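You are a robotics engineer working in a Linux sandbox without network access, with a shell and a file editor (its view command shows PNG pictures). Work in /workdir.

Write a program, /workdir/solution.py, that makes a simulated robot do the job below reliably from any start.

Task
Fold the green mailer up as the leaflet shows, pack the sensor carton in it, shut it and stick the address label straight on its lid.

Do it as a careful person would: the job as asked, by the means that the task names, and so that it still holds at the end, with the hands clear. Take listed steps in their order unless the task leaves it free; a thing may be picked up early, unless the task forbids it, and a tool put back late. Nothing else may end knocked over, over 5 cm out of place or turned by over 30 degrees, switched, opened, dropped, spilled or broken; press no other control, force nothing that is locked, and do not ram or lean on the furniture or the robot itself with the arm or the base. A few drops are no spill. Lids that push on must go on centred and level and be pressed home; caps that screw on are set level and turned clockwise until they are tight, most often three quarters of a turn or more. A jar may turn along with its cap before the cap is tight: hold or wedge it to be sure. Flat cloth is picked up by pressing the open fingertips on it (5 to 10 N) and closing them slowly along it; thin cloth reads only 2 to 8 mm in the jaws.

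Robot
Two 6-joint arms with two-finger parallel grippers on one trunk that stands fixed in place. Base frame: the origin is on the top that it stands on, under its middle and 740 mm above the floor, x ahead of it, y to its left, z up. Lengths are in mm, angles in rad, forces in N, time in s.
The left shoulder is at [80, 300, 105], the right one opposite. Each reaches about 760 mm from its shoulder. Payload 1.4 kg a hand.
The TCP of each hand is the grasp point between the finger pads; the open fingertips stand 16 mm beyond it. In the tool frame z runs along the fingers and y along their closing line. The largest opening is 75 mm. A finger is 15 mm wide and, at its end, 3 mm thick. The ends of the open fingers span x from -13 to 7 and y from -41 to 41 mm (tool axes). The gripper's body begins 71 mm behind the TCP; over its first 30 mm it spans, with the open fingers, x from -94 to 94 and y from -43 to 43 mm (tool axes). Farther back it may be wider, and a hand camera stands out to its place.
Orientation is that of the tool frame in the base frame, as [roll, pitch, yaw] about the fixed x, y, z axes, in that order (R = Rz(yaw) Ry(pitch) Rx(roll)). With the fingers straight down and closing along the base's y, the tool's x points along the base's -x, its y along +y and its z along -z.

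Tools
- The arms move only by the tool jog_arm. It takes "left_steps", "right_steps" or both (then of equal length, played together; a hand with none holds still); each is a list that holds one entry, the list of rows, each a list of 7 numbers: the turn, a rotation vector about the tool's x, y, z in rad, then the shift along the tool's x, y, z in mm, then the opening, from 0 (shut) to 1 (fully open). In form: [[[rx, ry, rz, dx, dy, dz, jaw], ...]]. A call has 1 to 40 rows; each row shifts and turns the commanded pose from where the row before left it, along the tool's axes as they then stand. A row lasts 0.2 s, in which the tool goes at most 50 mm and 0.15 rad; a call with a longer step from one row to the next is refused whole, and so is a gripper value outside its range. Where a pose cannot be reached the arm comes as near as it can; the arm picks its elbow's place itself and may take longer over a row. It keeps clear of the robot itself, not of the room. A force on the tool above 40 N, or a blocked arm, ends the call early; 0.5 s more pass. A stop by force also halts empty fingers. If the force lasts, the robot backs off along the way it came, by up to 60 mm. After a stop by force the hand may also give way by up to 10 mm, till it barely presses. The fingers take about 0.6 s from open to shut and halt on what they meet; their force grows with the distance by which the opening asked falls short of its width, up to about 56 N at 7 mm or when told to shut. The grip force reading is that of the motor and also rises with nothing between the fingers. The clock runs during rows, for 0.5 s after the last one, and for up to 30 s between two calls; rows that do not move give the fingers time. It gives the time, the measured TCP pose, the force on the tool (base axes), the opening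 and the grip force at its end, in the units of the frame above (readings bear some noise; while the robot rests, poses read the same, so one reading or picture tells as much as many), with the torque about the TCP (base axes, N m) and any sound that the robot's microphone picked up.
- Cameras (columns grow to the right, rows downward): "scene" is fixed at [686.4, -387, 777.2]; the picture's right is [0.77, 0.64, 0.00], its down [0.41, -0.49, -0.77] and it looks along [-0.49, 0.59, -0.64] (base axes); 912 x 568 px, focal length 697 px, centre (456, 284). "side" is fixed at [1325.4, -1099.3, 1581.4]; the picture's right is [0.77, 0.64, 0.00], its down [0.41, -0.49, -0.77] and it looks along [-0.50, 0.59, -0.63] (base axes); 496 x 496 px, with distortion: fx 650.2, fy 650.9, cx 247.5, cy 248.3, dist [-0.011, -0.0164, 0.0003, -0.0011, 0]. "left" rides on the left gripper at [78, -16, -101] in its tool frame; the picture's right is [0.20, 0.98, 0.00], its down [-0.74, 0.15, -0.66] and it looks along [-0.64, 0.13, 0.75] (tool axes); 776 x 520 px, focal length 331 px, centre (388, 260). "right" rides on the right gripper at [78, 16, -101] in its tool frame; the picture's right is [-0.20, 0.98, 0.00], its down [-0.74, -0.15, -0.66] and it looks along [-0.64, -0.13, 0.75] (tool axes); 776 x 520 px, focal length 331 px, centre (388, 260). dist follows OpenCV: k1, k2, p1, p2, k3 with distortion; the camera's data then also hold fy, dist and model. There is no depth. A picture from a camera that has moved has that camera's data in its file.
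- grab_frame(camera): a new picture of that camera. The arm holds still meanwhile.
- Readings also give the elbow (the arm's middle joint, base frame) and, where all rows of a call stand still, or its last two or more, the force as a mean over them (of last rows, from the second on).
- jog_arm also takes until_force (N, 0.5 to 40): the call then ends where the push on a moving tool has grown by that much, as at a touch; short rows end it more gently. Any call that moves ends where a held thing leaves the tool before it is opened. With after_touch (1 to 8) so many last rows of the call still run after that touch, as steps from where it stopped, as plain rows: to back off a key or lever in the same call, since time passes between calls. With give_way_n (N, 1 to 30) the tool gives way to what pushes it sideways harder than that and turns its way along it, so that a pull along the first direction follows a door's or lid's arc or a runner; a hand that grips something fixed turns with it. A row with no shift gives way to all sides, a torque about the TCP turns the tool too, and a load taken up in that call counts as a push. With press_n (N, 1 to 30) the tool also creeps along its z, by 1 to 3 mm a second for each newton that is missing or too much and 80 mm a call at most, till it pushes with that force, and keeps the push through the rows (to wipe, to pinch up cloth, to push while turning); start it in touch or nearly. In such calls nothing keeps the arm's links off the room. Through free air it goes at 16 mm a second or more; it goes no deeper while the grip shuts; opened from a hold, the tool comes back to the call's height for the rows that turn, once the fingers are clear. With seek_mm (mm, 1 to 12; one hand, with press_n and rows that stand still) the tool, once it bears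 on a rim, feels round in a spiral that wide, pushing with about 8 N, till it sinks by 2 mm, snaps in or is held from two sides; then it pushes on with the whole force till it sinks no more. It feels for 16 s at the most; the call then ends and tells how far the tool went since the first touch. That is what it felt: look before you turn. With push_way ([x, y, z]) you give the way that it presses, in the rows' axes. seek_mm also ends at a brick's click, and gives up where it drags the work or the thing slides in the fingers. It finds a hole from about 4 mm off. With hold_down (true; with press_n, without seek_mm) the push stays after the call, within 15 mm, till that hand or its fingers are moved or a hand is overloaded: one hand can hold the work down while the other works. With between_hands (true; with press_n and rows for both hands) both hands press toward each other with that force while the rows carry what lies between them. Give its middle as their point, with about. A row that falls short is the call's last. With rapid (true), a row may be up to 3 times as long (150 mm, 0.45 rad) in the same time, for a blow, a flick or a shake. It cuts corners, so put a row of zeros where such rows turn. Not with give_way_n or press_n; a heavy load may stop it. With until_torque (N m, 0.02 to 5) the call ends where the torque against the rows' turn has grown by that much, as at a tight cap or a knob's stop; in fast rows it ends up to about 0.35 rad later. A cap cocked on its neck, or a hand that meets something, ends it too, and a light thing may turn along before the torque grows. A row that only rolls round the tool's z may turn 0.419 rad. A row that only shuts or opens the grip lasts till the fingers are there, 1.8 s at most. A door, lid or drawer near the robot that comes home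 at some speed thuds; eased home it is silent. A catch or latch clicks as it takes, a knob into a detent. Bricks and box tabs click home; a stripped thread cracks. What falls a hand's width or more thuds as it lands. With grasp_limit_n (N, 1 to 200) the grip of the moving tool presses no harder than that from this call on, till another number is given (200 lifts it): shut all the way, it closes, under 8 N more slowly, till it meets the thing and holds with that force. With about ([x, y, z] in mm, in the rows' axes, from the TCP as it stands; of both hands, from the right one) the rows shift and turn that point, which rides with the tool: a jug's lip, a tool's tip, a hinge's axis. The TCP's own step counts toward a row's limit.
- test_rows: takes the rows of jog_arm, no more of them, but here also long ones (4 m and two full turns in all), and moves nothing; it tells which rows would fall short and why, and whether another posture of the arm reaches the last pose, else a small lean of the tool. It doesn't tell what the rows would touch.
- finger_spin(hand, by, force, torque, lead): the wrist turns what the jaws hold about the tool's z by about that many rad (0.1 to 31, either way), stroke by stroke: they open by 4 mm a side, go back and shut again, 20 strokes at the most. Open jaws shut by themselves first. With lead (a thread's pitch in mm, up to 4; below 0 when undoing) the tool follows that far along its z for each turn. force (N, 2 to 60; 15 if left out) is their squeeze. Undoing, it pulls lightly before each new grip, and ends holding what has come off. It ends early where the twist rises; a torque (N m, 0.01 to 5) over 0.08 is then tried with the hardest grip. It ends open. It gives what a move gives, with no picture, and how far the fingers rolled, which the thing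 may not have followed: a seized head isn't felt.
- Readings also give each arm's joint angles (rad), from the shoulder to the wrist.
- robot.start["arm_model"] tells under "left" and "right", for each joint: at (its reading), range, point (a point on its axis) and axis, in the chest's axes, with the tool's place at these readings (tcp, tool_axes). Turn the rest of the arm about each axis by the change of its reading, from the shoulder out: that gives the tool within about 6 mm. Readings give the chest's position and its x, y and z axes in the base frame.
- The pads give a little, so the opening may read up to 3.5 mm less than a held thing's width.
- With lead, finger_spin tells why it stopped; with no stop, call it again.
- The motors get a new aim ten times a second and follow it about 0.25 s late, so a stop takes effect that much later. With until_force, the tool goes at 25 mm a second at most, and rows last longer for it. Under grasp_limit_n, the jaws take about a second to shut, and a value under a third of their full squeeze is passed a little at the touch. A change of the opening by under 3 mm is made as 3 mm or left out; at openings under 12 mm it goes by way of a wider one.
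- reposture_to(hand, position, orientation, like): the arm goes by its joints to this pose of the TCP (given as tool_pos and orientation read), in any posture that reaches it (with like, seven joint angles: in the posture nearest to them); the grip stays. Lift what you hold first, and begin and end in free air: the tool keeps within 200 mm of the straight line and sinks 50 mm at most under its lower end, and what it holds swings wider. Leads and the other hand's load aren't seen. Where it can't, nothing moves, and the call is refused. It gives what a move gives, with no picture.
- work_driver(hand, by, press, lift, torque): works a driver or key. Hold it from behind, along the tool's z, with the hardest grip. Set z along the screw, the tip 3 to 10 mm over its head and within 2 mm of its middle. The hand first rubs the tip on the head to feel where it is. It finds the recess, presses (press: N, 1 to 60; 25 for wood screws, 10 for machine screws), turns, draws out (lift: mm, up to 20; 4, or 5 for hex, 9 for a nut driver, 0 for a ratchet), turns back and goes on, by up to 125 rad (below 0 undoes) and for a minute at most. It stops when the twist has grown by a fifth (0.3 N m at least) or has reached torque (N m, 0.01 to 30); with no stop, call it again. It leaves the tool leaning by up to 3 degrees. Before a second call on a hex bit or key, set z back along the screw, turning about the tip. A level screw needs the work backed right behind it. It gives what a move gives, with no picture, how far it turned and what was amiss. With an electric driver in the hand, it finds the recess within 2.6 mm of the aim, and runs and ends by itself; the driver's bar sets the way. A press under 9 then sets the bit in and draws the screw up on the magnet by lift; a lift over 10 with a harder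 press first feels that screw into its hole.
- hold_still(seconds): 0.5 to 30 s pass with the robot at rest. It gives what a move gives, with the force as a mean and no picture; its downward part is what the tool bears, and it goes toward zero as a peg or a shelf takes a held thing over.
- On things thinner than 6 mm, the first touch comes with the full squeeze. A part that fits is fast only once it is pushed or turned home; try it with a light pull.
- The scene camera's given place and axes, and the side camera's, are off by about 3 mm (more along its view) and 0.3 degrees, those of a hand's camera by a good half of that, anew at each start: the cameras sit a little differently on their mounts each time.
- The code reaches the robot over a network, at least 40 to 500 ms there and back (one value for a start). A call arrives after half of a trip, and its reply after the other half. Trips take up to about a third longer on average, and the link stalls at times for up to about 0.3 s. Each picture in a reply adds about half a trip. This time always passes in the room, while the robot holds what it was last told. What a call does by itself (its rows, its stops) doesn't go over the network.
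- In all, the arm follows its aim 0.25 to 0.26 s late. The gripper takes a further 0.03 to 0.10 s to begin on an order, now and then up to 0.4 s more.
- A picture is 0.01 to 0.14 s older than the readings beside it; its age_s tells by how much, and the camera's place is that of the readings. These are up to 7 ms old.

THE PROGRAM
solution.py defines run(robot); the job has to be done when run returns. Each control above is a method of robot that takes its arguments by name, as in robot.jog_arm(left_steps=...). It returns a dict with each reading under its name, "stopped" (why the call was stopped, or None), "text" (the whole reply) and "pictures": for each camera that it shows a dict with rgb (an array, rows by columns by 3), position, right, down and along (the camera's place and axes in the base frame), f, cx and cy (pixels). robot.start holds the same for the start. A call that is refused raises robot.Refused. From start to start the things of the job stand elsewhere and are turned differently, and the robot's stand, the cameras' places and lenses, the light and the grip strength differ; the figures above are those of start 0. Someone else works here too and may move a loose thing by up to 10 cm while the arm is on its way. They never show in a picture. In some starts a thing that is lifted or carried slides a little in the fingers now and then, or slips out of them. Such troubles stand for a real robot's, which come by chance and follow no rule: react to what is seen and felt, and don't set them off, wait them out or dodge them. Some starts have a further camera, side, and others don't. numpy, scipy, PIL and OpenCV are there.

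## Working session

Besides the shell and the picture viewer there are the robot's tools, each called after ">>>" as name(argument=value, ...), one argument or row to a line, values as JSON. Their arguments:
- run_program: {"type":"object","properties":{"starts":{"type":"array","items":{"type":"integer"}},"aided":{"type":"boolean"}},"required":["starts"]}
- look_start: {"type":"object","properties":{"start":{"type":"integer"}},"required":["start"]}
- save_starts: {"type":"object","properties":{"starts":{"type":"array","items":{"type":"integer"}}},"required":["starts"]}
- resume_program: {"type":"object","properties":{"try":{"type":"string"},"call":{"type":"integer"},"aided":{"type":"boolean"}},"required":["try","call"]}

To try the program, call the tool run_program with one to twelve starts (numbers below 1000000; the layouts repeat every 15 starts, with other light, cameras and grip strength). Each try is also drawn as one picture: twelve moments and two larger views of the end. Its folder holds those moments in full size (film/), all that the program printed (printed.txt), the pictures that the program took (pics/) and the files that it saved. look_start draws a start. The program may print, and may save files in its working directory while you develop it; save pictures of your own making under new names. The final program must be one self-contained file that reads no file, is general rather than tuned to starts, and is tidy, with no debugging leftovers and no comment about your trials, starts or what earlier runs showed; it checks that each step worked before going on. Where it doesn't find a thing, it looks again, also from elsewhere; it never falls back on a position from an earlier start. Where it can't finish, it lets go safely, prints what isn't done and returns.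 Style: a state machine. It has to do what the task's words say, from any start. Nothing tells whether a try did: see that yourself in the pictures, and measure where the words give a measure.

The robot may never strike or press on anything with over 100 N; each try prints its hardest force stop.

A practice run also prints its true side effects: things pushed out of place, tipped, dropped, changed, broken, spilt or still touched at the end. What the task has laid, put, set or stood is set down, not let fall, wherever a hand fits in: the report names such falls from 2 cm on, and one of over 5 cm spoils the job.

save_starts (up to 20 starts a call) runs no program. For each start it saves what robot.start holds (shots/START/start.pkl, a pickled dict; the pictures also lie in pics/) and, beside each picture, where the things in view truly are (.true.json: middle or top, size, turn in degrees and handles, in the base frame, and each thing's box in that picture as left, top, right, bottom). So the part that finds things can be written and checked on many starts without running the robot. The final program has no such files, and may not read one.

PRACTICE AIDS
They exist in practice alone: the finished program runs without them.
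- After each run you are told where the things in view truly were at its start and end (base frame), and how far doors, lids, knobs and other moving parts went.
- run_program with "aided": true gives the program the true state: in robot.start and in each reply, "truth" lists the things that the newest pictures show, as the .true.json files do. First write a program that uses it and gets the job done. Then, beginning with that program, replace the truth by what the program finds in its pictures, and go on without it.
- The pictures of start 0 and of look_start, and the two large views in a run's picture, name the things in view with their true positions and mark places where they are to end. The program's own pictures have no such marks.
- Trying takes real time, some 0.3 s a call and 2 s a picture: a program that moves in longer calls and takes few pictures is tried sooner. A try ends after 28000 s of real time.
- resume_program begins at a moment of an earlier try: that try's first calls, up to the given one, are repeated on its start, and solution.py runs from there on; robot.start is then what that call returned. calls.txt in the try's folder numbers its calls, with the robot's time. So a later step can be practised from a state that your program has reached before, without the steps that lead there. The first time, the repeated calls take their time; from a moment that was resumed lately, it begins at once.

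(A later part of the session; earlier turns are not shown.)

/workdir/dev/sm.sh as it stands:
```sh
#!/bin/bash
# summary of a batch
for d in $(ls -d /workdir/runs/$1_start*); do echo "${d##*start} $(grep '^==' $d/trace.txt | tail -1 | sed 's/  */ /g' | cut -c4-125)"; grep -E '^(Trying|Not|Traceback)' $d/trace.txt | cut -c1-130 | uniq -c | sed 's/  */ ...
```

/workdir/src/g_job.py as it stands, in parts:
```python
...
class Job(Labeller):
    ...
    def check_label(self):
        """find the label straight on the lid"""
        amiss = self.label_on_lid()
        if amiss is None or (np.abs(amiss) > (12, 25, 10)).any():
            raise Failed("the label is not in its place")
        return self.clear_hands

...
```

>>> run_program(
  starts=[127,208,210,301,302,305,306,309,311,312,314,318],
  aided=true,
)

```text
start 127: the program ran to its end; ended at 1092 s after 483 calls; force stops 0; side effects: none; picture: runs/077_start127/film.png
truly, at the start (base frame, mm): green mailer middle [259.0, 301.0, 2.0], turned 81.0 degrees; sensor carton middle [145.0, -125.0, 16.0], turned 91.0 degrees; green mailer inside top [255.0, 301.0, 3.0], turned 81.0 degrees; address label middle [127.0, 544.0, 75.0], turned 91.0 degrees; green mailer front wall middle [343.0, 287.0, 2.0], turned to 0.0 degrees (shut 90.0, open 0.0); green mailer right front ear middle [359.0, 396.0, 2.0], turned to -0.0 degrees (shut 90.0, open 0.0); green mailer left front ear middle [325.0, 179.0, 2.0], turned to -0.0 degrees (shut 90.0, open 0.0); green mailer right outer wall middle [277.0, 417.0, 2.0], turned to -0.0 degrees (shut 90.0, open 0.0); green mailer right wall top middle [282.0, 449.0, 2.0], turned to 0.0 degrees (shut 90.0, open 0.0); green mailer left outer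 wall middle [240.0, 184.0, 2.0], turned to -0.0 degrees (shut 90.0, open 0.0); green mailer right inner wall middle [287.0, 480.0, 2.0], turned to 0.0 degrees (shut 90.0, open 0.0); green mailer left wall top middle [235.0, 152.0, 2.0], turned to 0.0 degrees (shut 90.0, open 0.0); green mailer back wall middle [174.0, 314.0, 2.0], turned to -0.0 degrees (shut 90.0, open 0.0); green mailer right back ear middle [193.0, 422.0, 2.0], turned to 0.0 degrees (shut 90.0, open 0.0); green mailer left inner wall middle [230.0, 121.0, 2.0], turned to 0.0 degrees (shut 90.0, open 0.0); green mailer left back ear middle [158.0, 205.0, 2.0], turned to 0.0 degrees (shut 90.0, open 0.0)
truly, at the end (base frame, mm): green mailer middle [329.0, -36.0, 2.0], turned -93.0 degrees; sensor carton middle [336.0, -33.0, 19.0], turned 88.0 degrees; address label middle [323.0, -56.0, 59.0], turned -92.0 degrees; label feeder middle [92.0, 544.0, 38.0], turned 91.0 degrees; green mailer right wall top middle [325.0, -121.0, 60.0], turned to 82.0 degrees (shut 90.0, open 0.0); green mailer right front ear middle [293.0, -119.0, 30.0], turned to 89.5 degrees (shut 90.0, open 0.0)
truly, parts that move: green mailer front wall turns from 90 (shut) to 0 (open) degrees: 0 at the start, 0 to 139 on the way, 89.1 at the end; green mailer right front ear turns from 90 (shut) to 0 (open) degrees: -0 at the start, -6.1 to 163.2 on the way, 89.5 at the end; green mailer left front ear turns from 90 (shut) to 0 (open) degrees: -0 at the start, -6.1 to 161.8 on the way, 89.5 at the end; green mailer right outer wall turns from 90 (shut) to 0 (open) degrees: -0 at the start, -0 to 90.4 on the way, 89.6 at the end; green mailer right wall top turns from 90 (shut) to 0 (open) degrees: 0 at the start, 0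 to 98.3 on the way, 82 at the end; green mailer left outer wall turns from 90 (shut) to 0 (open) degrees: -0 at the start, -0 to 90.4 on the way, 89.5 at the end; green mailer right inner wall turns from 90 (shut) to 0 (open) degrees: 0 at the start, 0 to 105.9 on the way, 97.2 at the end; green mailer left wall top turns from 90 (shut) to 0 (open) degrees: 0 at the start, -0.1 to 98.5 on the way, 93.7 at the end
Done.

start 208: the program ran to its end; ended at 1067 s after 473 calls; force stops 0; side effects: none; picture: runs/077_start208/film.png
truly, at the start (base frame, mm): green mailer middle [262.0, 288.0, 2.0], turned 68.0 degrees; sensor carton middle [134.0, -110.0, 16.0], turned 90.0 degrees; green mailer inside top [258.0, 289.0, 3.0], turned 68.0 degrees; address label middle [129.0, 560.0, 75.0], turned 90.0 degrees; green mailer right front ear middle [382.0, 357.0, 2.0], turned to -0.0 degrees (shut 90.0, open 0.0); green mailer front wall middle [341.0, 255.0, 2.0], turned to 0.0 degrees (shut 90.0, open 0.0); green mailer right outer wall middle [307.0, 396.0, 2.0], turned to -0.0 degrees (shut 90.0, open 0.0); green mailer right wall top middle [319.0, 426.0, 2.0], turned to 0.0 degrees (shut 90.0, open 0.0); green mailer right inner wall middle [331.0, 456.0, 2.0], turned to 0.0 degrees (shut 90.0, open 0.0); green mailer left front ear middle [298.0, 154.0, 2.0], turned to -0.0 degrees (shut 90.0, open 0.0); green mailer right back ear middle [226.0, 421.0, 2.0], turned to 0.0 degrees (shut 90.0, open 0.0); green mailer left outer wall middle [217.0, 179.0, 2.0], turned to -0.0 degrees (shut 90.0, open 0.0); green mailer back wall middle [183.0, 321.0, 2.0], turned to -0.0 degrees (shut 90.0, open 0.0); green mailer left wall top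 middle [205.0, 149.0, 2.0], turned to 0.0 degrees (shut 90.0, open 0.0); green mailer left back ear middle [142.0, 218.0, 2.0], turned to 0.0 degrees (shut 90.0, open 0.0); green mailer left inner wall middle [193.0, 120.0, 2.0], turned to 0.0 degrees (shut 90.0, open 0.0)
truly, at the end (base frame, mm): green mailer middle [340.0, -36.0, 2.0], turned -90.0 degrees; sensor carton middle [347.0, -35.0, 19.0], turned 90.0 degrees; green mailer inside top [344.0, -36.0, 3.0], turned -90.0 degrees; address label middle [334.0, -58.0, 59.0], turned -88.0 degrees; label feeder middle [93.0, 560.0, 38.0], turned 90.0 degrees
truly, parts that move: green mailer right front ear turns from 90 (shut) to 0 (open) degrees: -0 at the start, -6.7 to 164 on the way, 89.5 at the end; green mailer front wall turns from 90 (shut) to 0 (open) degrees: 0 at the start, 0 to 139.4 on the way, 89.3 at the end; green mailer right outer wall turns from 90 (shut) to 0 (open) degrees: -0 at the start, -0 to 89.9 on the way, 89.5 at the end; green mailer right wall top turns from 90 (shut) to 0 (open) degrees: 0 at the start, -0.2 to 98.3 on the way, 93.9 at the end; green mailer right inner wall turns from 90 (shut) to 0 (open) degrees: 0 at the start, -0.1 to 109.2 on the way, 85.4 at the end; green mailer left front ear turns from 90 (shut) to 0 (open) degrees: -0 at the start, -6.7 to 159.8 on the way, 89.5 at the end; green mailer right back ear turns from 90 (shut) to 0 (open) degrees: 0 at the start, -30.1 to 151.4 on the way, 89.5 at the end; green mailer left outer wall turns from 90 (shut) to 0 (open) degrees: -0 at the start, -0 to 90.4 on the way, 89.5 at the end
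Done.

start 210: the program ran to its end; ended at 1035 s after 491 calls; force stops 0; side effects: none; picture: runs/077_start210/film.png
truly, at the start (base frame, mm): green mailer middle [261.0, 243.0, 2.0], turned 127.0 degrees; sensor carton middle [125.0, -120.0, 16.0], turned 89.0 degrees; green mailer inside top [258.0, 241.0, 3.0], turned 127.0 degrees; address label middle [138.0, 550.0, 75.0], turned 89.0 degrees; green mailer front wall middle [330.0, 294.0, 2.0], turned to 0.0 degrees (shut 90.0, open 0.0); green mailer left front ear middle [395.0, 206.0, 2.0], turned to -0.0 degrees (shut 90.0, open 0.0); green mailer right front ear middle [263.0, 382.0, 2.0], turned to -0.0 degrees (shut 90.0, open 0.0); green mailer left outer wall middle [332.0, 149.0, 2.0], turned to -0.0 degrees (shut 90.0, open 0.0); green mailer left wall top middle [351.0, 123.0, 2.0], turned to 0.0 degrees (shut 90.0, open 0.0); green mailer left inner wall middle [370.0, 98.0, 2.0], turned to 0.0 degrees (shut 90.0, open 0.0); green mailer right outer wall middle [191.0, 338.0, 2.0], turned to -0.0 degrees (shut 90.0, open 0.0); green mailer back wall middle [193.0, 192.0, 2.0], turned to -0.0 degrees (shut 90.0, open 0.0); green mailer left back ear middle [260.0, 105.0, 2.0], turned to 0.0 degrees (shut 90.0, open 0.0); green mailer right wall top middle [172.0, 363.0, 2.0], turned to 0.0 degrees (shut 90.0, open 0.0); green mailer right inner wall middle [153.0, 389.0, 2.0], turned to 0.0 degrees (shut 90.0, open 0.0); green mailer right back ear middle [128.0, 281.0, 2.0], turned to 0.0 degrees (shut 90.0, open 0.0)
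truly, at the end (base frame, mm): green mailer middle [339.0, -33.0, 2.0], turned -90.0 degrees; sensor carton middle [347.0, -30.0, 19.0], turned 91.0 degrees; green mailer inside top [343.0, -33.0, 3.0], turned -90.0 degrees; address label middle [334.0, -55.0, 59.0], turned -88.0 degrees; label feeder middle [102.0, 551.0, 38.0], turned 89.0 degrees
truly, parts that move: green mailer front wall turns from 90 (shut) to 0 (open) degrees: 0 at the start, 0 to 139.3 on the way, 89.3 at the end; green mailer left front ear turns from 90 (shut) to 0 (open) degrees: -0 at the start, -6.6 to 164.5 on the way, 89.5 at the end; green mailer right front ear turns from 90 (shut) to 0 (open) degrees: -0 at the start, -6.6 to 159 on the way, 89.5 at the end; green mailer left outer wall turns from 90 (shut) to 0 (open) degrees: -0 at the start, -0 to 90.4 on the way, 89.5 at the end; green mailer left wall top turns from 90 (shut) to 0 (open) degrees: 0 at the start, 0 to 98.2 on the way, 93.9 at the end; green mailer left inner wall turns from 90 (shut) to 0 (open) degrees: 0 at the start, 0 to 107.6 on the way, 85.3 at the end; green mailer right outer wall turns from 90 (shut) to 0 (open) degrees: -0 at the start, -0 to 90.4 on the way, 89.6 at the end; green mailer back wall turns from 90 (shut) to 0 (open) degrees: -0 at the start, -0.4 to 148.5 on the way, 91.1 at the end
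Done.

start 301: the program ran to its end; ended at 1094 s after 509 calls; force stops 1, the hardest at 40 N; side effects: none; picture: runs/077_start301/film.png
truly, at the start (base frame, mm): green mailer middle [199.0, 242.0, 2.0], turned 103.0 degrees; sensor carton middle [136.0, -116.0, 16.0], turned 91.0 degrees; green mailer inside top [195.0, 241.0, 3.0], turned 103.0 degrees; address label middle [124.0, 554.0, 75.0], turned 91.0 degrees; green mailer front wall middle [282.0, 262.0, 2.0], turned to 0.0 degrees (shut 90.0, open 0.0); green mailer right front ear middle [256.0, 368.0, 2.0], turned to -0.0 degrees (shut 90.0, open 0.0); green mailer left front ear middle [307.0, 154.0, 2.0], turned to -0.0 degrees (shut 90.0, open 0.0); green mailer right outer wall middle [172.0, 356.0, 2.0], turned to -0.0 degrees (shut 90.0, open 0.0); green mailer left outer wall middle [226.0, 127.0, 2.0], turned to -0.0 degrees (shut 90.0, open 0.0); green mailer right wall top middle [164.0, 388.0, 2.0], turned to 0.0 degrees (shut 90.0, open 0.0); green mailer left wall top middle [234.0, 96.0, 2.0], turned to 0.0 degrees (shut 90.0, open 0.0); green mailer right inner wall middle [157.0, 418.0, 2.0], turned to 0.0 degrees (shut 90.0, open 0.0); green mailer left inner wall middle [241.0, 65.0, 2.0], turned to 0.0 degrees (shut 90.0, open 0.0); green mailer back wall middle [116.0, 222.0, 2.0], turned to -0.0 degrees (shut 90.0, open 0.0); green mailer right back ear middle [92.0, 329.0, 2.0], turned to 0.0 degrees (shut 90.0, open 0.0); green mailer left back ear middle [143.0, 115.0, 2.0], turned to 0.0 degrees (shut 90.0, open 0.0)
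truly, at the end (base frame, mm): green mailer middle [339.0, -37.0, 2.0], turned -91.0 degrees; sensor carton middle [343.0, -36.0, 19.0], turned 89.0 degrees; address label middle [334.0, -58.0, 59.0], turned -90.0 degrees; label feeder middle [88.0, 554.0, 38.0], turned 91.0 degrees
truly, parts that move: green mailer front wall turns from 90 (shut) to 0 (open) degrees: 0 at the start, 0 to 139.6 on the way, 89.2 at the end; green mailer right front ear turns from 90 (shut) to 0 (open) degrees: -0 at the start, -6.7 to 160.7 on the way, 89.5 at the end; green mailer left front ear turns from 90 (shut) to 0 (open) degrees: -0 at the start, -6.7 to 161.7 on the way, 89.5 at the end; green mailer right outer wall turns from 90 (shut) to 0 (open) degrees: -0 at the start, -0 to 90.4 on the way, 89.6 at the end; green mailer left outer wall turns from 90 (shut) to 0 (open) degrees: -0 at the start, -0 to 90.4 on the way, 89.6 at the end; green mailer right wall top turns from 90 (shut) to 0 (open) degrees: 0 at the start, -0.1 to 98.4 on the way, 82.8 at the end; green mailer left wall top turns from 90 (shut) to 0 (open) degrees: 0 at the start, -0.1 to 98.4 on the way, 94.8 at the end; green mailer right inner wall turns from 90 (shut) to 0 (open) degrees: 0 at the start, -0.1 to 111.4 on the way, 96.5 at the end
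Trying again to roll the side walls over and click them home: the fingers missed a panel.
 Done.

start 302: the program ran to its end; ended at 1028 s after 501 calls; force stops 1, the hardest at 40 N; side effects: none; picture: runs/077_start302/film.png
truly, at the start (base frame, mm): green mailer middle [215.0, 319.0, 2.0], turned 69.0 degrees; sensor carton middle [91.0, -84.0, 16.0], turned 90.0 degrees; green mailer inside top [212.0, 320.0, 3.0], turned 69.0 degrees; address label middle [87.0, 586.0, 75.0], turned 90.0 degrees; green mailer front wall middle [295.0, 288.0, 2.0], turned to 0.0 degrees (shut 90.0, open 0.0); green mailer right front ear middle [333.0, 391.0, 2.0], turned to -0.0 degrees (shut 90.0, open 0.0); green mailer left front ear middle [255.0, 186.0, 2.0], turned to -0.0 degrees (shut 90.0, open 0.0); green mailer right outer wall middle [257.0, 428.0, 2.0], turned to -0.0 degrees (shut 90.0, open 0.0); green mailer right wall top middle [269.0, 459.0, 2.0], turned to 0.0 degrees (shut 90.0, open 0.0); green mailer right inner wall middle [280.0, 488.0, 2.0], turned to 0.0 degrees (shut 90.0, open 0.0); green mailer left outer wall middle [174.0, 209.0, 2.0], turned to -0.0 degrees (shut 90.0, open 0.0); green mailer left wall top middle [162.0, 178.0, 2.0], turned to 0.0 degrees (shut 90.0, open 0.0); green mailer back wall middle [135.0, 349.0, 2.0], turned to -0.0 degrees (shut 90.0, open 0.0); green mailer right back ear middle [176.0, 451.0, 2.0], turned to 0.0 degrees (shut 90.0, open 0.0); green mailer left inner wall middle [151.0, 149.0, 2.0], turned to 0.0 degrees (shut 90.0, open 0.0); green mailer left back ear middle [98.0, 246.0, 2.0], turned to 0.0 degrees (shut 90.0, open 0.0)
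truly, at the end (base frame, mm): green mailer middle [289.0, -34.0, 2.0], turned -92.0 degrees; sensor carton middle [294.0, -33.0, 19.0], turned 90.0 degrees; green mailer inside top [293.0, -35.0, 3.0], turned -92.0 degrees; address label middle [287.0, -54.0, 59.0], turned -92.0 degrees; label feeder middle [51.0, 586.0, 38.0], turned 90.0 degrees; green mailer right wall top middle [286.0, -120.0, 60.0], turned to 82.2 degrees (shut 90.0, open 0.0); green mailer right outer wall middle [286.0, -123.0, 31.0], turned to 89.6 degrees (shut 90.0, open 0.0)
truly, parts that move: green mailer front wall turns from 90 (shut) to 0 (open) degrees: 0 at the start, 0 to 139.5 on the way, 89.2 at the end; green mailer right front ear turns from 90 (shut) to 0 (open) degrees: -0 at the start, -6.7 to 164.8 on the way, 89.5 at the end; green mailer left front ear turns from 90 (shut) to 0 (open) degrees: -0 at the start, -6.7 to 161.9 on the way, 89.5 at the end; green mailer right outer wall turns from 90 (shut) to 0 (open) degrees: -0 at the start, -0 to 90.3 on the way, 89.6 at the end; green mailer right wall top turns from 90 (shut) to 0 (open) degrees: 0 at the start, 0 to 98.3 on the way, 82.2 at the end; green mailer right inner wall turns from 90 (shut) to 0 (open) degrees: 0 at the start, 0 to 107.7 on the way, 97 at the end; green mailer left outer wall turns from 90 (shut) to 0 (open) degrees: -0 at the start, -0 to 90.4 on the way, 89.5 at the end; green mailer left wall top turns from 90 (shut) to 0 (open) degrees: 0 at the start, -0.1 to 95.6 on the way, 93.8 at the end
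Done.

start 305: the program ran to its end; ended at 1134 s after 482 calls; force stops 0; side effects: none; picture: runs/077_start305/film.png
truly, at the start (base frame, mm): green mailer middle [305.0, 215.0, 2.0], turned 90.0 degrees; sensor carton middle [142.0, -128.0, 16.0], turned 90.0 degrees; green mailer inside top [301.0, 215.0, 3.0], turned 90.0 degrees; address label middle [141.0, 542.0, 75.0], turned 90.0 degrees; green mailer right front ear middle [389.0, 325.0, 2.0], turned to -0.0 degrees (shut 90.0, open 0.0); green mailer front wall middle [390.0, 215.0, 2.0], turned to -0.0 degrees (shut 90.0, open 0.0); green mailer right outer wall middle [305.0, 333.0, 2.0], turned to -0.0 degrees (shut 90.0, open 0.0); green mailer right wall top middle [305.0, 365.0, 2.0], turned to 0.0 degrees (shut 90.0, open 0.0); green mailer right inner wall middle [305.0, 397.0, 2.0], turned to 0.0 degrees (shut 90.0, open 0.0); green mailer right back ear middle [221.0, 325.0, 2.0], turned to 0.0 degrees (shut 90.0, open 0.0); green mailer left front ear middle [389.0, 105.0, 2.0], turned to -0.0 degrees (shut 90.0, open 0.0); green mailer back wall middle [219.0, 215.0, 2.0], turned to -0.0 degrees (shut 90.0, open 0.0); green mailer left outer wall middle [305.0, 98.0, 2.0], turned to -0.0 degrees (shut 90.0, open 0.0); green mailer left wall top middle [305.0, 65.0, 2.0], turned to 0.0 degrees (shut 90.0, open 0.0); green mailer left back ear middle [221.0, 105.0, 2.0], turned to 0.0 degrees (shut 90.0, open 0.0); green mailer right lid wing middle [134.0, 313.0, 2.0], turned to 0.0 degrees (shut 90.0, open 0.0)
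truly, at the end (base frame, mm): green mailer middle [334.0, -32.0, 2.0], turned -93.0 degrees; sensor carton middle [341.0, -29.0, 19.0], turned 88.0 degrees; green mailer inside top [338.0, -32.0, 3.0], turned -93.0 degrees; address label middle [325.0, -49.0, 59.0], turned -92.0 degrees; label feeder middle [105.0, 542.0, 38.0], turned 90.0 degrees
truly, parts that move: green mailer right front ear turns from 90 (shut) to 0 (open) degrees: -0 at the start, -0.1 to 159.8 on the way, 89.5 at the end; green mailer front wall turns from 90 (shut) to 0 (open) degrees: -0 at the start, -0 to 133.9 on the way, 89.3 at the end; green mailer right outer wall turns from 90 (shut) to 0 (open) degrees: -0 at the start, -0 to 90.4 on the way, 89.5 at the end; green mailer right wall top turns from 90 (shut) to 0 (open) degrees: 0 at the start, -0.1 to 98.3 on the way, 93.7 at the end; green mailer right inner wall turns from 90 (shut) to 0 (open) degrees: 0 at the start, -0.1 to 107.4 on the way, 85.6 at the end; green mailer right back ear turns from 90 (shut) to 0 (open) degrees: 0 at the start, -37.4 to 154.1 on the way, 89.5 at the end; green mailer left front ear turns from 90 (shut) to 0 (open) degrees: -0 at the start, -0.1 to 165.2 on the way, 89.5 at the end; green mailer back wall turns from 90 (shut) to 0 (open) degrees: -0 at the start, -2.3 to 150.5 on the way, 91.2 at the end
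Done.

start 306: the program ran to its end; ended at 1139 s after 489 calls; force stops 0; side effects: none; picture: runs/077_start306/film.png
truly, at the start (base frame, mm): green mailer middle [209.0, 215.0, 2.0], turned 98.0 degrees; sensor carton middle [138.0, -123.0, 16.0], turned 91.0 degrees; green mailer inside top [205.0, 214.0, 3.0], turned 98.0 degrees; address label middle [119.0, 547.0, 75.0], turned 91.0 degrees; green mailer front wall middle [294.0, 227.0, 2.0], turned to 0.0 degrees (shut 90.0, open 0.0); green mailer right front ear middle [277.0, 335.0, 2.0], turned to -0.0 degrees (shut 90.0, open 0.0); green mailer left front ear middle [308.0, 118.0, 2.0], turned to -0.0 degrees (shut 90.0, open 0.0); green mailer right outer wall middle [193.0, 331.0, 2.0], turned to -0.0 degrees (shut 90.0, open 0.0); green mailer right wall top middle [188.0, 363.0, 2.0], turned to 0.0 degrees (shut 90.0, open 0.0); green mailer right inner wall middle [183.0, 395.0, 2.0], turned to 0.0 degrees (shut 90.0, open 0.0); green mailer left outer wall middle [226.0, 98.0, 2.0], turned to -0.0 degrees (shut 90.0, open 0.0); green mailer left wall top middle [230.0, 66.0, 2.0], turned to 0.0 degrees (shut 90.0, open 0.0); green mailer right back ear middle [110.0, 311.0, 2.0], turned to 0.0 degrees (shut 90.0, open 0.0); green mailer back wall middle [124.0, 203.0, 2.0], turned to -0.0 degrees (shut 90.0, open 0.0); green mailer left inner wall middle [235.0, 35.0, 2.0], turned to 0.0 degrees (shut 90.0, open 0.0); green mailer left back ear middle [141.0, 94.0, 2.0], turned to 0.0 degrees (shut 90.0, open 0.0)
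truly, at the end (base frame, mm): green mailer middle [333.0, -35.0, 2.0], turned -91.0 degrees; sensor carton middle [337.0, -33.0, 19.0], turned 89.0 degrees; green mailer inside top [337.0, -35.0, 3.0], turned -91.0 degrees; address label middle [331.0, -57.0, 59.0], turned -89.0 degrees; label feeder middle [83.0, 546.0, 38.0], turned 91.0 degrees
truly, parts that move: green mailer front wall turns from 90 (shut) to 0 (open) degrees: 0 at the start, 0 to 139.1 on the way, 89.3 at the end; green mailer right front ear turns from 90 (shut) to 0 (open) degrees: -0 at the start, -6.3 to 161.9 on the way, 89.5 at the end; green mailer left front ear turns from 90 (shut) to 0 (open) degrees: -0 at the start, -6.3 to 163.4 on the way, 89.5 at the end; green mailer right outer wall turns from 90 (shut) to 0 (open) degrees: -0 at the start, -0 to 90.1 on the way, 89.6 at the end; green mailer right wall top turns from 90 (shut) to 0 (open) degrees: 0 at the start, -0.1 to 98.1 on the way, 81.9 at the end; green mailer right inner wall turns from 90 (shut) to 0 (open) degrees: 0 at the start, -0.1 to 112 on the way, 97.3 at the end; green mailer left outer wall turns from 90 (shut) to 0 (open) degrees: -0 at the start, -0 to 90.4 on the way, 89.6 at the end; green mailer left wall top turns from 90 (shut) to 0 (open) degrees: 0 at the start, -0.1 to 98.1 on the way, 94.6 at the end
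Done.

start 309: the program ran to its end; ended at 1232 s after 541 calls; force stops 0; side effects: none; picture: runs/077_start309/film.png
truly, at the start (base frame, mm): green mailer middle [227.0, 192.0, 2.0], turned 120.0 degrees; sensor carton middle [126.0, -121.0, 16.0], turned 89.0 degrees; green mailer inside top [224.0, 190.0, 3.0], turned 120.0 degrees; address label middle [138.0, 549.0, 75.0], turned 89.0 degrees; green mailer front wall middle [301.0, 235.0, 2.0], turned to 0.0 degrees (shut 90.0, open 0.0); green mailer right front ear middle [245.0, 329.0, 2.0], turned to -0.0 degrees (shut 90.0, open 0.0); green mailer left front ear middle [355.0, 140.0, 2.0], turned to -0.0 degrees (shut 90.0, open 0.0); green mailer right outer wall middle [168.0, 294.0, 2.0], turned to -0.0 degrees (shut 90.0, open 0.0); green mailer left outer wall middle [286.0, 91.0, 2.0], turned to -0.0 degrees (shut 90.0, open 0.0); green mailer right wall top middle [152.0, 322.0, 2.0], turned to 0.0 degrees (shut 90.0, open 0.0); green mailer left wall top middle [303.0, 63.0, 2.0], turned to 0.0 degrees (shut 90.0, open 0.0); green mailer right inner wall middle [136.0, 349.0, 2.0], turned to 0.0 degrees (shut 90.0, open 0.0); green mailer left inner wall middle [319.0, 35.0, 2.0], turned to 0.0 degrees (shut 90.0, open 0.0); green mailer back wall middle [153.0, 149.0, 2.0], turned to -0.0 degrees (shut 90.0, open 0.0); green mailer right back ear middle [99.0, 245.0, 2.0], turned to 0.0 degrees (shut 90.0, open 0.0); green mailer left back ear middle [210.0, 55.0, 2.0], turned to 0.0 degrees (shut 90.0, open 0.0)
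truly, at the end (base frame, mm): green mailer middle [333.0, -19.0, 2.0], turned -88.0 degrees; sensor carton middle [337.0, -19.0, 19.0], turned 91.0 degrees; green mailer inside top [337.0, -19.0, 3.0], turned -88.0 degrees; address label middle [329.0, -41.0, 59.0], turned -89.0 degrees; label feeder middle [102.0, 550.0, 38.0], turned 89.0 degrees
truly, parts that move: green mailer front wall turns from 90 (shut) to 0 (open) degrees: 0 at the start, 0 to 139.8 on the way, 89.2 at the end; green mailer right front ear turns from 90 (shut) to 0 (open) degrees: -0 at the start, -7 to 162.5 on the way, 89.5 at the end; green mailer left front ear turns from 90 (shut) to 0 (open) degrees: -0 at the start, -7 to 154.7 on the way, 89.5 at the end; green mailer right outer wall turns from 90 (shut) to 0 (open) degrees: -0 at the start, -0 to 90.4 on the way, 89.6 at the end; green mailer left outer wall turns from 90 (shut) to 0 (open) degrees: -0 at the start, -0 to 90.4 on the way, 89.5 at the end; green mailer right wall top turns from 90 (shut) to 0 (open) degrees: 0 at the start, -0.1 to 98.3 on the way, 81.1 at the end; green mailer left wall top turns from 90 (shut) to 0 (open) degrees: 0 at the start, 0 to 98.1 on the way, 94.1 at the end; green mailer right inner wall turns from 90 (shut) to 0 (open) degrees: 0 at the start, -0.1 to 109.9 on the way, 98.1 at the end
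Trying again to fold the lid's flaps and lead them in: the hands were stopped at the lid.
 Done.

start 311: the program ran to its end; ended at 1151 s after 463 calls; force stops 0; side effects: none; picture: runs/077_start311/film.png
truly, at the start (base frame, mm): green mailer middle [216.0, 303.0, 2.0], turned 111.0 degrees; sensor carton middle [114.0, -47.0, 16.0], turned 79.0 degrees; green mailer inside top [212.0, 301.0, 3.0], turned 111.0 degrees; address label middle [84.0, 590.0, 75.0], turned 89.0 degrees; green mailer left front ear middle [333.0, 230.0, 2.0], turned to -0.0 degrees (shut 90.0, open 0.0); green mailer front wall middle [295.0, 333.0, 2.0], turned to 0.0 degrees (shut 90.0, open 0.0); green mailer left outer wall middle [257.0, 193.0, 2.0], turned to -0.0 degrees (shut 90.0, open 0.0); green mailer left wall top middle [269.0, 163.0, 2.0], turned to 0.0 degrees (shut 90.0, open 0.0); green mailer right front ear middle [255.0, 435.0, 2.0], turned to -0.0 degrees (shut 90.0, open 0.0); green mailer left inner wall middle [280.0, 133.0, 2.0], turned to 0.0 degrees (shut 90.0, open 0.0); green mailer right outer wall middle [174.0, 413.0, 2.0], turned to -0.0 degrees (shut 90.0, open 0.0); green mailer left back ear middle [176.0, 170.0, 2.0], turned to 0.0 degrees (shut 90.0, open 0.0); green mailer back wall middle [136.0, 272.0, 2.0], turned to -0.0 degrees (shut 90.0, open 0.0); green mailer right wall top middle [162.0, 443.0, 2.0], turned to 0.0 degrees (shut 90.0, open 0.0); green mailer right inner wall middle [151.0, 473.0, 2.0], turned to 0.0 degrees (shut 90.0, open 0.0); green mailer right back ear middle [98.0, 375.0, 2.0], turned to 0.0 degrees (shut 90.0, open 0.0)
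truly, at the end (base frame, mm): green mailer middle [294.0, -36.0, 2.0], turned -89.0 degrees; sensor carton middle [303.0, -38.0, 19.0], turned 91.0 degrees; green mailer inside top [298.0, -36.0, 3.0], turned -89.0 degrees; address label middle [292.0, -57.0, 59.0], turned -88.0 degrees; label feeder middle [48.0, 591.0, 38.0], turned 89.0 degrees; green mailer right wall top middle [296.0, -122.0, 60.0], turned to 81.2 degrees (shut 90.0, open 0.0); green mailer right front ear middle [264.0, -122.0, 30.0], turned to 89.5 degrees (shut 90.0, open 0.0); green mailer right outer wall middle [296.0, -125.0, 31.0], turned to 89.6 degrees (shut 90.0, open 0.0)
truly, parts that move: green mailer left front ear turns from 90 (shut) to 0 (open) degrees: -0 at the start, -6.1 to 161.6 on the way, 89.5 at the end; green mailer front wall turns from 90 (shut) to 0 (open) degrees: 0 at the start, 0 to 139 on the way, 89.2 at the end; green mailer left outer wall turns from 90 (shut) to 0 (open) degrees: -0 at the start, -0 to 90.4 on the way, 89.5 at the end; green mailer left wall top turns from 90 (shut) to 0 (open) degrees: 0 at the start, -0.1 to 98.6 on the way, 94.1 at the end; green mailer right front ear turns from 90 (shut) to 0 (open) degrees: -0 at the start, -6.1 to 162.8 on the way, 89.5 at the end; green mailer left inner wall turns from 90 (shut) to 0 (open) degrees: 0 at the start, 0 to 108.3 on the way, 85 at the end; green mailer right outer wall turns from 90 (shut) to 0 (open) degrees: -0 at the start, -0 to 90.4 on the way, 89.6 at the end; green mailer left back ear turns from 90 (shut) to 0 (open) degrees: 0 at the start, -15.7 to 156.4 on the way, 89.5 at the end
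Done.

start 312: the program ran to its end; ended at 1263 s after 498 calls; force stops 2, the hardest at 40 N; side effects: none; picture: runs/077_start312/film.png
truly, at the start (base frame, mm): green mailer middle [282.0, 221.0, 2.0], turned 106.0 degrees; sensor carton middle [138.0, -110.0, 16.0], turned 90.0 degrees; green mailer inside top [278.0, 220.0, 3.0], turned 106.0 degrees; address label middle [129.0, 560.0, 75.0], turned 90.0 degrees; green mailer front wall middle [364.0, 244.0, 2.0], turned to 0.0 degrees (shut 90.0, open 0.0); green mailer right front ear middle [332.0, 349.0, 2.0], turned to -0.0 degrees (shut 90.0, open 0.0); green mailer right outer wall middle [249.0, 334.0, 2.0], turned to -0.0 degrees (shut 90.0, open 0.0); green mailer left front ear middle [393.0, 138.0, 2.0], turned to -0.0 degrees (shut 90.0, open 0.0); green mailer right wall top middle [241.0, 365.0, 2.0], turned to 0.0 degrees (shut 90.0, open 0.0); green mailer right inner wall middle [232.0, 395.0, 2.0], turned to 0.0 degrees (shut 90.0, open 0.0); green mailer left outer wall middle [314.0, 108.0, 2.0], turned to -0.0 degrees (shut 90.0, open 0.0); green mailer back wall middle [199.0, 197.0, 2.0], turned to -0.0 degrees (shut 90.0, open 0.0); green mailer right back ear middle [171.0, 303.0, 2.0], turned to 0.0 degrees (shut 90.0, open 0.0); green mailer left wall top middle [323.0, 77.0, 2.0], turned to 0.0 degrees (shut 90.0, open 0.0); green mailer left inner wall middle [332.0, 46.0, 2.0], turned to 0.0 degrees (shut 90.0, open 0.0); green mailer left back ear middle [231.0, 92.0, 2.0], turned to 0.0 degrees (shut 90.0, open 0.0)
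truly, at the end (base frame, mm): green mailer middle [338.0, -35.0, 2.0], turned -92.0 degrees; sensor carton middle [341.0, -33.0, 19.0], turned 88.0 degrees; green mailer inside top [342.0, -35.0, 3.0], turned -92.0 degrees; address label middle [332.0, -51.0, 59.0], turned -92.0 degrees; label feeder middle [93.0, 559.0, 38.0], turned 90.0 degrees
truly, parts that move: green mailer front wall turns from 90 (shut) to 0 (open) degrees: 0 at the start, 0 to 139.5 on the way, 89.2 at the end; green mailer right front ear turns from 90 (shut) to 0 (open) degrees: -0 at the start, -6.7 to 166.1 on the way, 89.5 at the end; green mailer right outer wall turns from 90 (shut) to 0 (open) degrees: -0 at the start, -0 to 90.4 on the way, 89.6 at the end; green mailer left front ear turns from 90 (shut) to 0 (open) degrees: -0 at the start, -6.7 to 157.8 on the way, 89.5 at the end; green mailer right wall top turns from 90 (shut) to 0 (open) degrees: 0 at the start, -0.1 to 98.3 on the way, 81.6 at the end; green mailer right inner wall turns from 90 (shut) to 0 (open) degrees: 0 at the start, -0.1 to 111 on the way, 97.6 at the end; green mailer left outer wall turns from 90 (shut) to 0 (open) degrees: -0 at the start, -0 to 90.1 on the way, 89.5 at the end; green mailer back wall turns from 90 (shut) to 0 (open) degrees: -0 at the start, -1 to 149.7 on the way, 91.2 at the end
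Done.

start 314: the program ran to its end; ended at 1105 s after 472 calls; force stops 0; side effects: none; picture: runs/077_start314/film.png
truly, at the start (base frame, mm): green mailer middle [241.0, 208.0, 2.0], turned 58.0 degrees; sensor carton middle [125.0, -127.0, 16.0], turned 89.0 degrees; green mailer inside top [237.0, 210.0, 3.0], turned 58.0 degrees; address label middle [131.0, 543.0, 75.0], turned 89.0 degrees; green mailer right front ear middle [370.0, 257.0, 2.0], turned to -0.0 degrees (shut 90.0, open 0.0); green mailer right wall top middle [320.0, 335.0, 2.0], turned to 0.0 degrees (shut 90.0, open 0.0); green mailer right inner wall middle [337.0, 362.0, 2.0], turned to 0.0 degrees (shut 90.0, open 0.0); green mailer right outer wall middle [303.0, 308.0, 2.0], turned to -0.0 degrees (shut 90.0, open 0.0); green mailer front wall middle [313.0, 163.0, 2.0], turned to 0.0 degrees (shut 90.0, open 0.0); green mailer right back ear middle [227.0, 346.0, 2.0], turned to 0.0 degrees (shut 90.0, open 0.0); green mailer back wall middle [168.0, 253.0, 2.0], turned to -0.0 degrees (shut 90.0, open 0.0); green mailer right lid wing middle [148.0, 382.0, 2.0], turned to 0.0 degrees (shut 90.0, open 0.0); green mailer left front ear middle [254.0, 70.0, 2.0], turned to -0.0 degrees (shut 90.0, open 0.0); green mailer left outer wall middle [178.0, 108.0, 2.0], turned to -0.0 degrees (shut 90.0, open 0.0); green mailer lid middle [97.0, 298.0, 2.0], turned to -0.0 degrees (shut 90.0, open 0.0); green mailer left back ear middle [111.0, 159.0, 2.0], turned to 0.0 degrees (shut 90.0, open 0.0)
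truly, at the end (base frame, mm): green mailer middle [344.0, -33.0, 2.0], turned -90.0 degrees; sensor carton middle [347.0, -30.0, 19.0], turned 89.0 degrees; green mailer inside top [348.0, -33.0, 3.0], turned -90.0 degrees; address label middle [340.0, -53.0, 59.0], turned -88.0 degrees; label feeder middle [95.0, 544.0, 38.0], turned 89.0 degrees
truly, parts that move: green mailer right front ear turns from 90 (shut) to 0 (open) degrees: -0 at the start, -7.4 to 161.1 on the way, 89.5 at the end; green mailer right wall top turns from 90 (shut) to 0 (open) degrees: 0 at the start, 0 to 98.4 on the way, 82.1 at the end; green mailer right inner wall turns from 90 (shut) to 0 (open) degrees: 0 at the start, 0 to 111.4 on the way, 97.2 at the end; green mailer right outer wall turns from 90 (shut) to 0 (open) degrees: -0 at the start, -0 to 90.4 on the way, 89.6 at the end; green mailer front wall turns from 90 (shut) to 0 (open) degrees: 0 at the start, 0 to 140 on the way, 89.3 at the end; green mailer right back ear turns from 90 (shut) to 0 (open) degrees: 0 at the start, -36.7 to 155.2 on the way, 89.5 at the end; green mailer back wall turns from 90 (shut) to 0 (open) degrees: -0 at the start, -1.1 to 150.4 on the way, 91.1 at the end; green mailer right lid wing turns from 90 (shut) to 0 (open) degrees: 0 at the start, -32.6 to 142.7 on the way, 89 at the end
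Done.

start 318: the program ran to its end; ended at 1188 s after 533 calls; force stops 1, the hardest at 40 N; side effects: none; picture: runs/077_start318/film.png
truly, at the start (base frame, mm): green mailer middle [219.0, 241.0, 2.0], turned 64.0 degrees; sensor carton middle [130.0, -105.0, 16.0], turned 91.0 degrees; green mailer inside top [215.0, 243.0, 3.0], turned 64.0 degrees; address label middle [112.0, 565.0, 75.0], turned 91.0 degrees; green mailer right front ear middle [343.0, 302.0, 2.0], turned to -0.0 degrees (shut 90.0, open 0.0); green mailer right outer wall middle [271.0, 346.0, 2.0], turned to -0.0 degrees (shut 90.0, open 0.0); green mailer right wall top middle [285.0, 376.0, 2.0], turned to 0.0 degrees (shut 90.0, open 0.0); green mailer front wall middle [295.0, 203.0, 2.0], turned to 0.0 degrees (shut 90.0, open 0.0); green mailer right inner wall middle [299.0, 404.0, 2.0], turned to 0.0 degrees (shut 90.0, open 0.0); green mailer right back ear middle [192.0, 377.0, 2.0], turned to 0.0 degrees (shut 90.0, open 0.0); green mailer left front ear middle [245.0, 105.0, 2.0], turned to -0.0 degrees (shut 90.0, open 0.0); green mailer back wall middle [142.0, 279.0, 2.0], turned to -0.0 degrees (shut 90.0, open 0.0); green mailer left outer wall middle [167.0, 136.0, 2.0], turned to -0.0 degrees (shut 90.0, open 0.0); green mailer right lid wing middle [109.0, 405.0, 2.0], turned to 0.0 degrees (shut 90.0, open 0.0); green mailer left wall top middle [152.0, 107.0, 2.0], turned to 0.0 degrees (shut 90.0, open 0.0); green mailer left back ear middle [94.0, 180.0, 2.0], turned to 0.0 degrees (shut 90.0, open 0.0)
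truly, at the end (base frame, mm): green mailer middle [339.0, -35.0, 2.0], turned -91.0 degrees; sensor carton middle [346.0, -34.0, 19.0], turned 88.0 degrees; green mailer inside top [343.0, -35.0, 3.0], turned -91.0 degrees; address label middle [334.0, -53.0, 59.0], turned -91.0 degrees; label feeder middle [76.0, 564.0, 38.0], turned 91.0 degrees
truly, parts that move: green mailer right front ear turns from 90 (shut) to 0 (open) degrees: -0 at the start, -6.7 to 161.8 on the way, 89.5 at the end; green mailer right outer wall turns from 90 (shut) to 0 (open) degrees: -0 at the start, -0 to 90.4 on the way, 89.6 at the end; green mailer right wall top turns from 90 (shut) to 0 (open) degrees: 0 at the start, 0 to 98.4 on the way, 82.9 at the end; green mailer front wall turns from 90 (shut) to 0 (open) degrees: 0 at the start, 0 to 139.5 on the way, 89.2 at the end; green mailer right inner wall turns from 90 (shut) to 0 (open) degrees: 0 at the start, 0 to 105.4 on the way, 96.4 at the end; green mailer right back ear turns from 90 (shut) to 0 (open) degrees: 0 at the start, -28.7 to 153.9 on the way, 89.5 at the end; green mailer left front ear turns from 90 (shut) to 0 (open) degrees: -0 at the start, -6.7 to 158.3 on the way, 89.5 at the end; green mailer back wall turns from 90 (shut) to 0 (open) degrees: -0 at the start, -0.3 to 148.4 on the way, 91.3 at the end
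Trying again to stick the label on the lid: lost sight of the mailer.
 Trying again to stick the label on the lid: lost sight of the mailer.
 Done.
```

```bash
cd /workdir/dev; ./sm.sh 077 | sed -e 's/clear_hands//' -e 's/tilt 0 z \[3.0, 35.0\]//' | cut -c1-130; cd ../runs; for d in 077_start*; do echo "${d##*start}: $(grep -h '^  held\|^  trimmed r\|^  returned' $d/trace.txt | head -4 | grep -o 'BA=[0-9]*' | tr '\n' ' ') roll $(grep -h '^  rolled' $d/trace.txt | grep -o 'BA=[0-9.]*' | tr '\n' ' ') | $(grep -h '^  leans\|^  urged\|^  sunk' $d/trace.txt | grep -o 'urged\|w+=[0-9]*\|LI=[0-9]*' | tr '\n' ' ') $(grep -h '^  off' $d/trace.txt | grep -o 'LI=[0-9]*' | head -2| tr '\n' ' ')"; done; grep -h TEXT 077_start*/trace.txt | grep -v "stops so far: ., the hardest at 40 N'\]$" | sed -e 's/TEXT [0-9]*//' -e 's/[0-9.]\+/N/g' | cut -c1-110 | sort | uniq -c | sort -rn | head; grep -B2 -A1 'passed its limit' 077_start*/trace.txt | sed -e 's/077_start//' -e 's/.trace.txt//' -e 's/  */ /g' | cut -c1-140
```

```text
127  call 482 t 1085 cpu 101 carton [-6.8 -3.4 19. ] yaw -89  label [ 4.9 20.3 59. ] yaw 91 til
208  call 471 t 1056 cpu 89 carton [-7. -1. 19.] yaw -90  label [ 6. 22. 59.] yaw 92 tilt 2 z [
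210  call 490 t 1029 cpu 110 carton [-8. -3. 19.] yaw -89  label [ 5. 22. 59.] yaw 92 tilt 2 z 
301  call 508 t 1088 cpu 103 carton [-4. -1.1 19. ] yaw -90  label [ 4.6 21.1 59. ] yaw 91 tilt
 1 Trying again to roll the side walls over and click them home: the fingers missed a panel.
302  call 500 t 1022 cpu 93 carton [-5. -1.2 19. ] yaw -88  label [ 1.3 20.1 59. ] yaw 90 tilt 
305  call 481 t 1128 cpu 99 carton [-6.8 -3.4 19. ] yaw -89  label [ 8.1 17.4 59. ] yaw 91 tilt
306  call 488 t 1132 cpu 107 carton [-4. -2.1 19. ] yaw -90  label [ 1.6 22. 59. ] yaw 92 tilt 
309  call 540 t 1225 cpu 123 carton [-4. 0.1 19. ] yaw -91  label [ 4.8 21.8 59. ] yaw 89 tilt 
 1 Trying again to fold the lid's flaps and lead them in: the hands were stopped at the lid.
311  call 462 t 1144 cpu 106 carton [-9. 2.2 19. ] yaw -90  label [ 2.4 21. 59. ] yaw 91 tilt 2
312  call 497 t 1256 cpu 101 carton [-2.9 -2.1 19. ] yaw -90  label [ 5.4 16.2 59. ] yaw 90 til
314  call 471 t 1098 cpu 97 carton [-3. -3. 19.] yaw -91  label [ 4. 20. 59.] yaw 92 tilt 2 z [
318  call 532 t 1182 cpu 123 carton [-7. -1.1 19. ] yaw -91  label [ 4.7 18.1 59. ] yaw 90 tilt
 2 Trying again to stick the label on the lid: lost sight of the mailer.
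127: BA=108 BA=145 BA=84 BA=74  roll BA=88.5 BA=88.8  | LI=27 w+=84 LI=75 w+=89  LI=91 
208: BA=36 BA=144 BA=84 BA=75  roll BA=86.7 BA=88.4  | LI=26 w+=83 LI=75 w+=88  LI=91 
210: BA=110 BA=144 BA=84 BA=75  roll BA=87.0 BA=88.6  | w+=85 LI=27 w+=88 LI=73  LI=91 
301: BA=104 BA=144 BA=84 BA=78  roll BA=87.0 BA=88.6  | w+=85 LI=26 w+=88 LI=75  LI=91 
302: BA=96 BA=140 BA=89 BA=67  roll BA=82.6 BA=82.6 BA=83.0 BA=83.1 BA=88.5  | w+=85 LI=27 w+=89 LI=77  LI=91 
305: BA=101 BA=145 BA=88 BA=77  roll BA=87.4 BA=88.6  | w+=83 LI=26 w+=89 LI=77  LI=91 
306: BA=104 BA=144 BA=82 BA=72  roll BA=86.9 BA=86.6 BA=88.2  | w+=85 LI=27 w+=88 LI=74  LI=91 
309: BA=105 BA=144 BA=85 BA=74  roll BA=86.1 BA=88.8  | w+=85 LI=26 w+=89 LI=77  LI=91 
311: BA=107 BA=144 BA=84 BA=76  roll BA=87.1 BA=88.6  | w+=85 LI=27 w+=89 LI=77  LI=91 
312: BA=107 BA=144 BA=86 BA=74  roll BA=87.9 BA=88.5  | w+=85 LI=26 w+=88 LI=75  LI=91 
314: BA=99 BA=145 BA=85 BA=76  roll BA=88.0 BA=88.7  | w+=85 LI=26 w+=88 LI=74  LI=91 
318: BA=109 BA=144 BA=84 BA=75  roll BA=87.6 BA=87.0 BA=88.7  | w+=85 LI=26 w+=88 LI=75  LI=91 
     24    None ['heard: click, click']
      5    stopped in row N (left hand): the force on the tool passed its limit at N N (the readings are from after th
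      4    stopped in row N (right hand): the arm was blocked; the commanded pose is now the measured one []
      2    stopped in row N (right hand): the held thing left the tool; the commanded pose is now the measured one []
      1    None ['left hand out of reach, approached as far as the arm can: row N (row N: joint N at its end (N is at 
301- pressed l [87. -2. -4.8] F[-0. 0. 18.] gap 74.9/2 FR=4 | [307. 244. 14.] 0 c58
301- pressed l [84.3 -1.3 -4.5] F[ 1. -0. 17.] gap 74.9/1 FR=4 | [307. 244. 14.] 0 c60
301: TEXT 61 stopped in row 3 (left hand): the force on the tool passed its limit at 40 N (the readings are from after the stop); the comman
301- pinched l [76.7 1.6 -0.9] F[-1. 0. -0.] gap 65.1/0 FR=5 | [304. 245. 14.] 0 c61
--
302- pressed l [82.9 45.9 -4.4] F[ 1. -1. 19.] gap 75.1/0 | [263. 317. -21.] 0 c44
302- pinched l [80. 45.7 -4. ] F[ 0. 1. 19.] gap 69.0/12 | [264. 317. -21.] 0 c45
302: TEXT 46 stopped in row 14 (left hand): the force on the tool passed its limit at 40 N (the readings are from after the stop); the comma
302- swung l [72.2 43.6 26.6] F[-1. -1. -0.] gap 47.0/0 FR=24 | [259. 318. -21.] 0 c46
--
312- lift the front wall (0,45,-1) l [82.9 -1. 38.5] F[-1. 1. -0.] gap 75.0/0 | [316. 217. 16.] 0 c59
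312- pressed l [86.6 -1.5 -6.1] F[ 1. -1. 17.] gap 75.0/1 | [316. 217. 16.] 0 c62
312: TEXT 63 stopped in row 3 (left hand): the force on the tool passed its limit at 40 N (the readings are from after the stop); the comman
312- pinched l [78.6 0.2 -1.7] F[ 1. 0. -1.] gap 62.6/0 | [314. 217. 16.] 0 c63
--
312- pressed l [87.6 -1.5 -6.4] F[ 1. -2. 17.] gap 75.0/1 | [311. 216. 16.] 0 c75
312- pressed l [82.6 0.2 -6.3] F[-2. -1. 16.] gap 75.0/0 | [311. 216. 16.] 0 c77
312: TEXT 78 stopped in row 3 (left hand): the force on the tool passed its limit at 40 N (the readings are from after the stop); the comman
312- pinched l [76.1 1.9 -2. ] F[1. 0. 0.] gap 66.3/0 | [308. 215. 17.] 0 c78
--
318- pressed l [ 82.8 -23.3 -6.9] F[ 0. 1. 17.] gap 75.0/0 | [339. 236. -26.] 0 c61
318- pinched l [ 81.2 -22.8 -5.5] F[ 2. -1. 18.] gap 66.4/9 FR=2 | [339. 236. -26.] 0 c62
318: TEXT 63 stopped in row 18 (left hand): the force on the tool passed its limit at 40 N (the readings are from after the stop); the comma
318- swung l [ 75.8 -23.1 21.2] F[1. 0. 2.] gap 53.1/3 FR=45 | [335. 238. -26.] 0 c63
```

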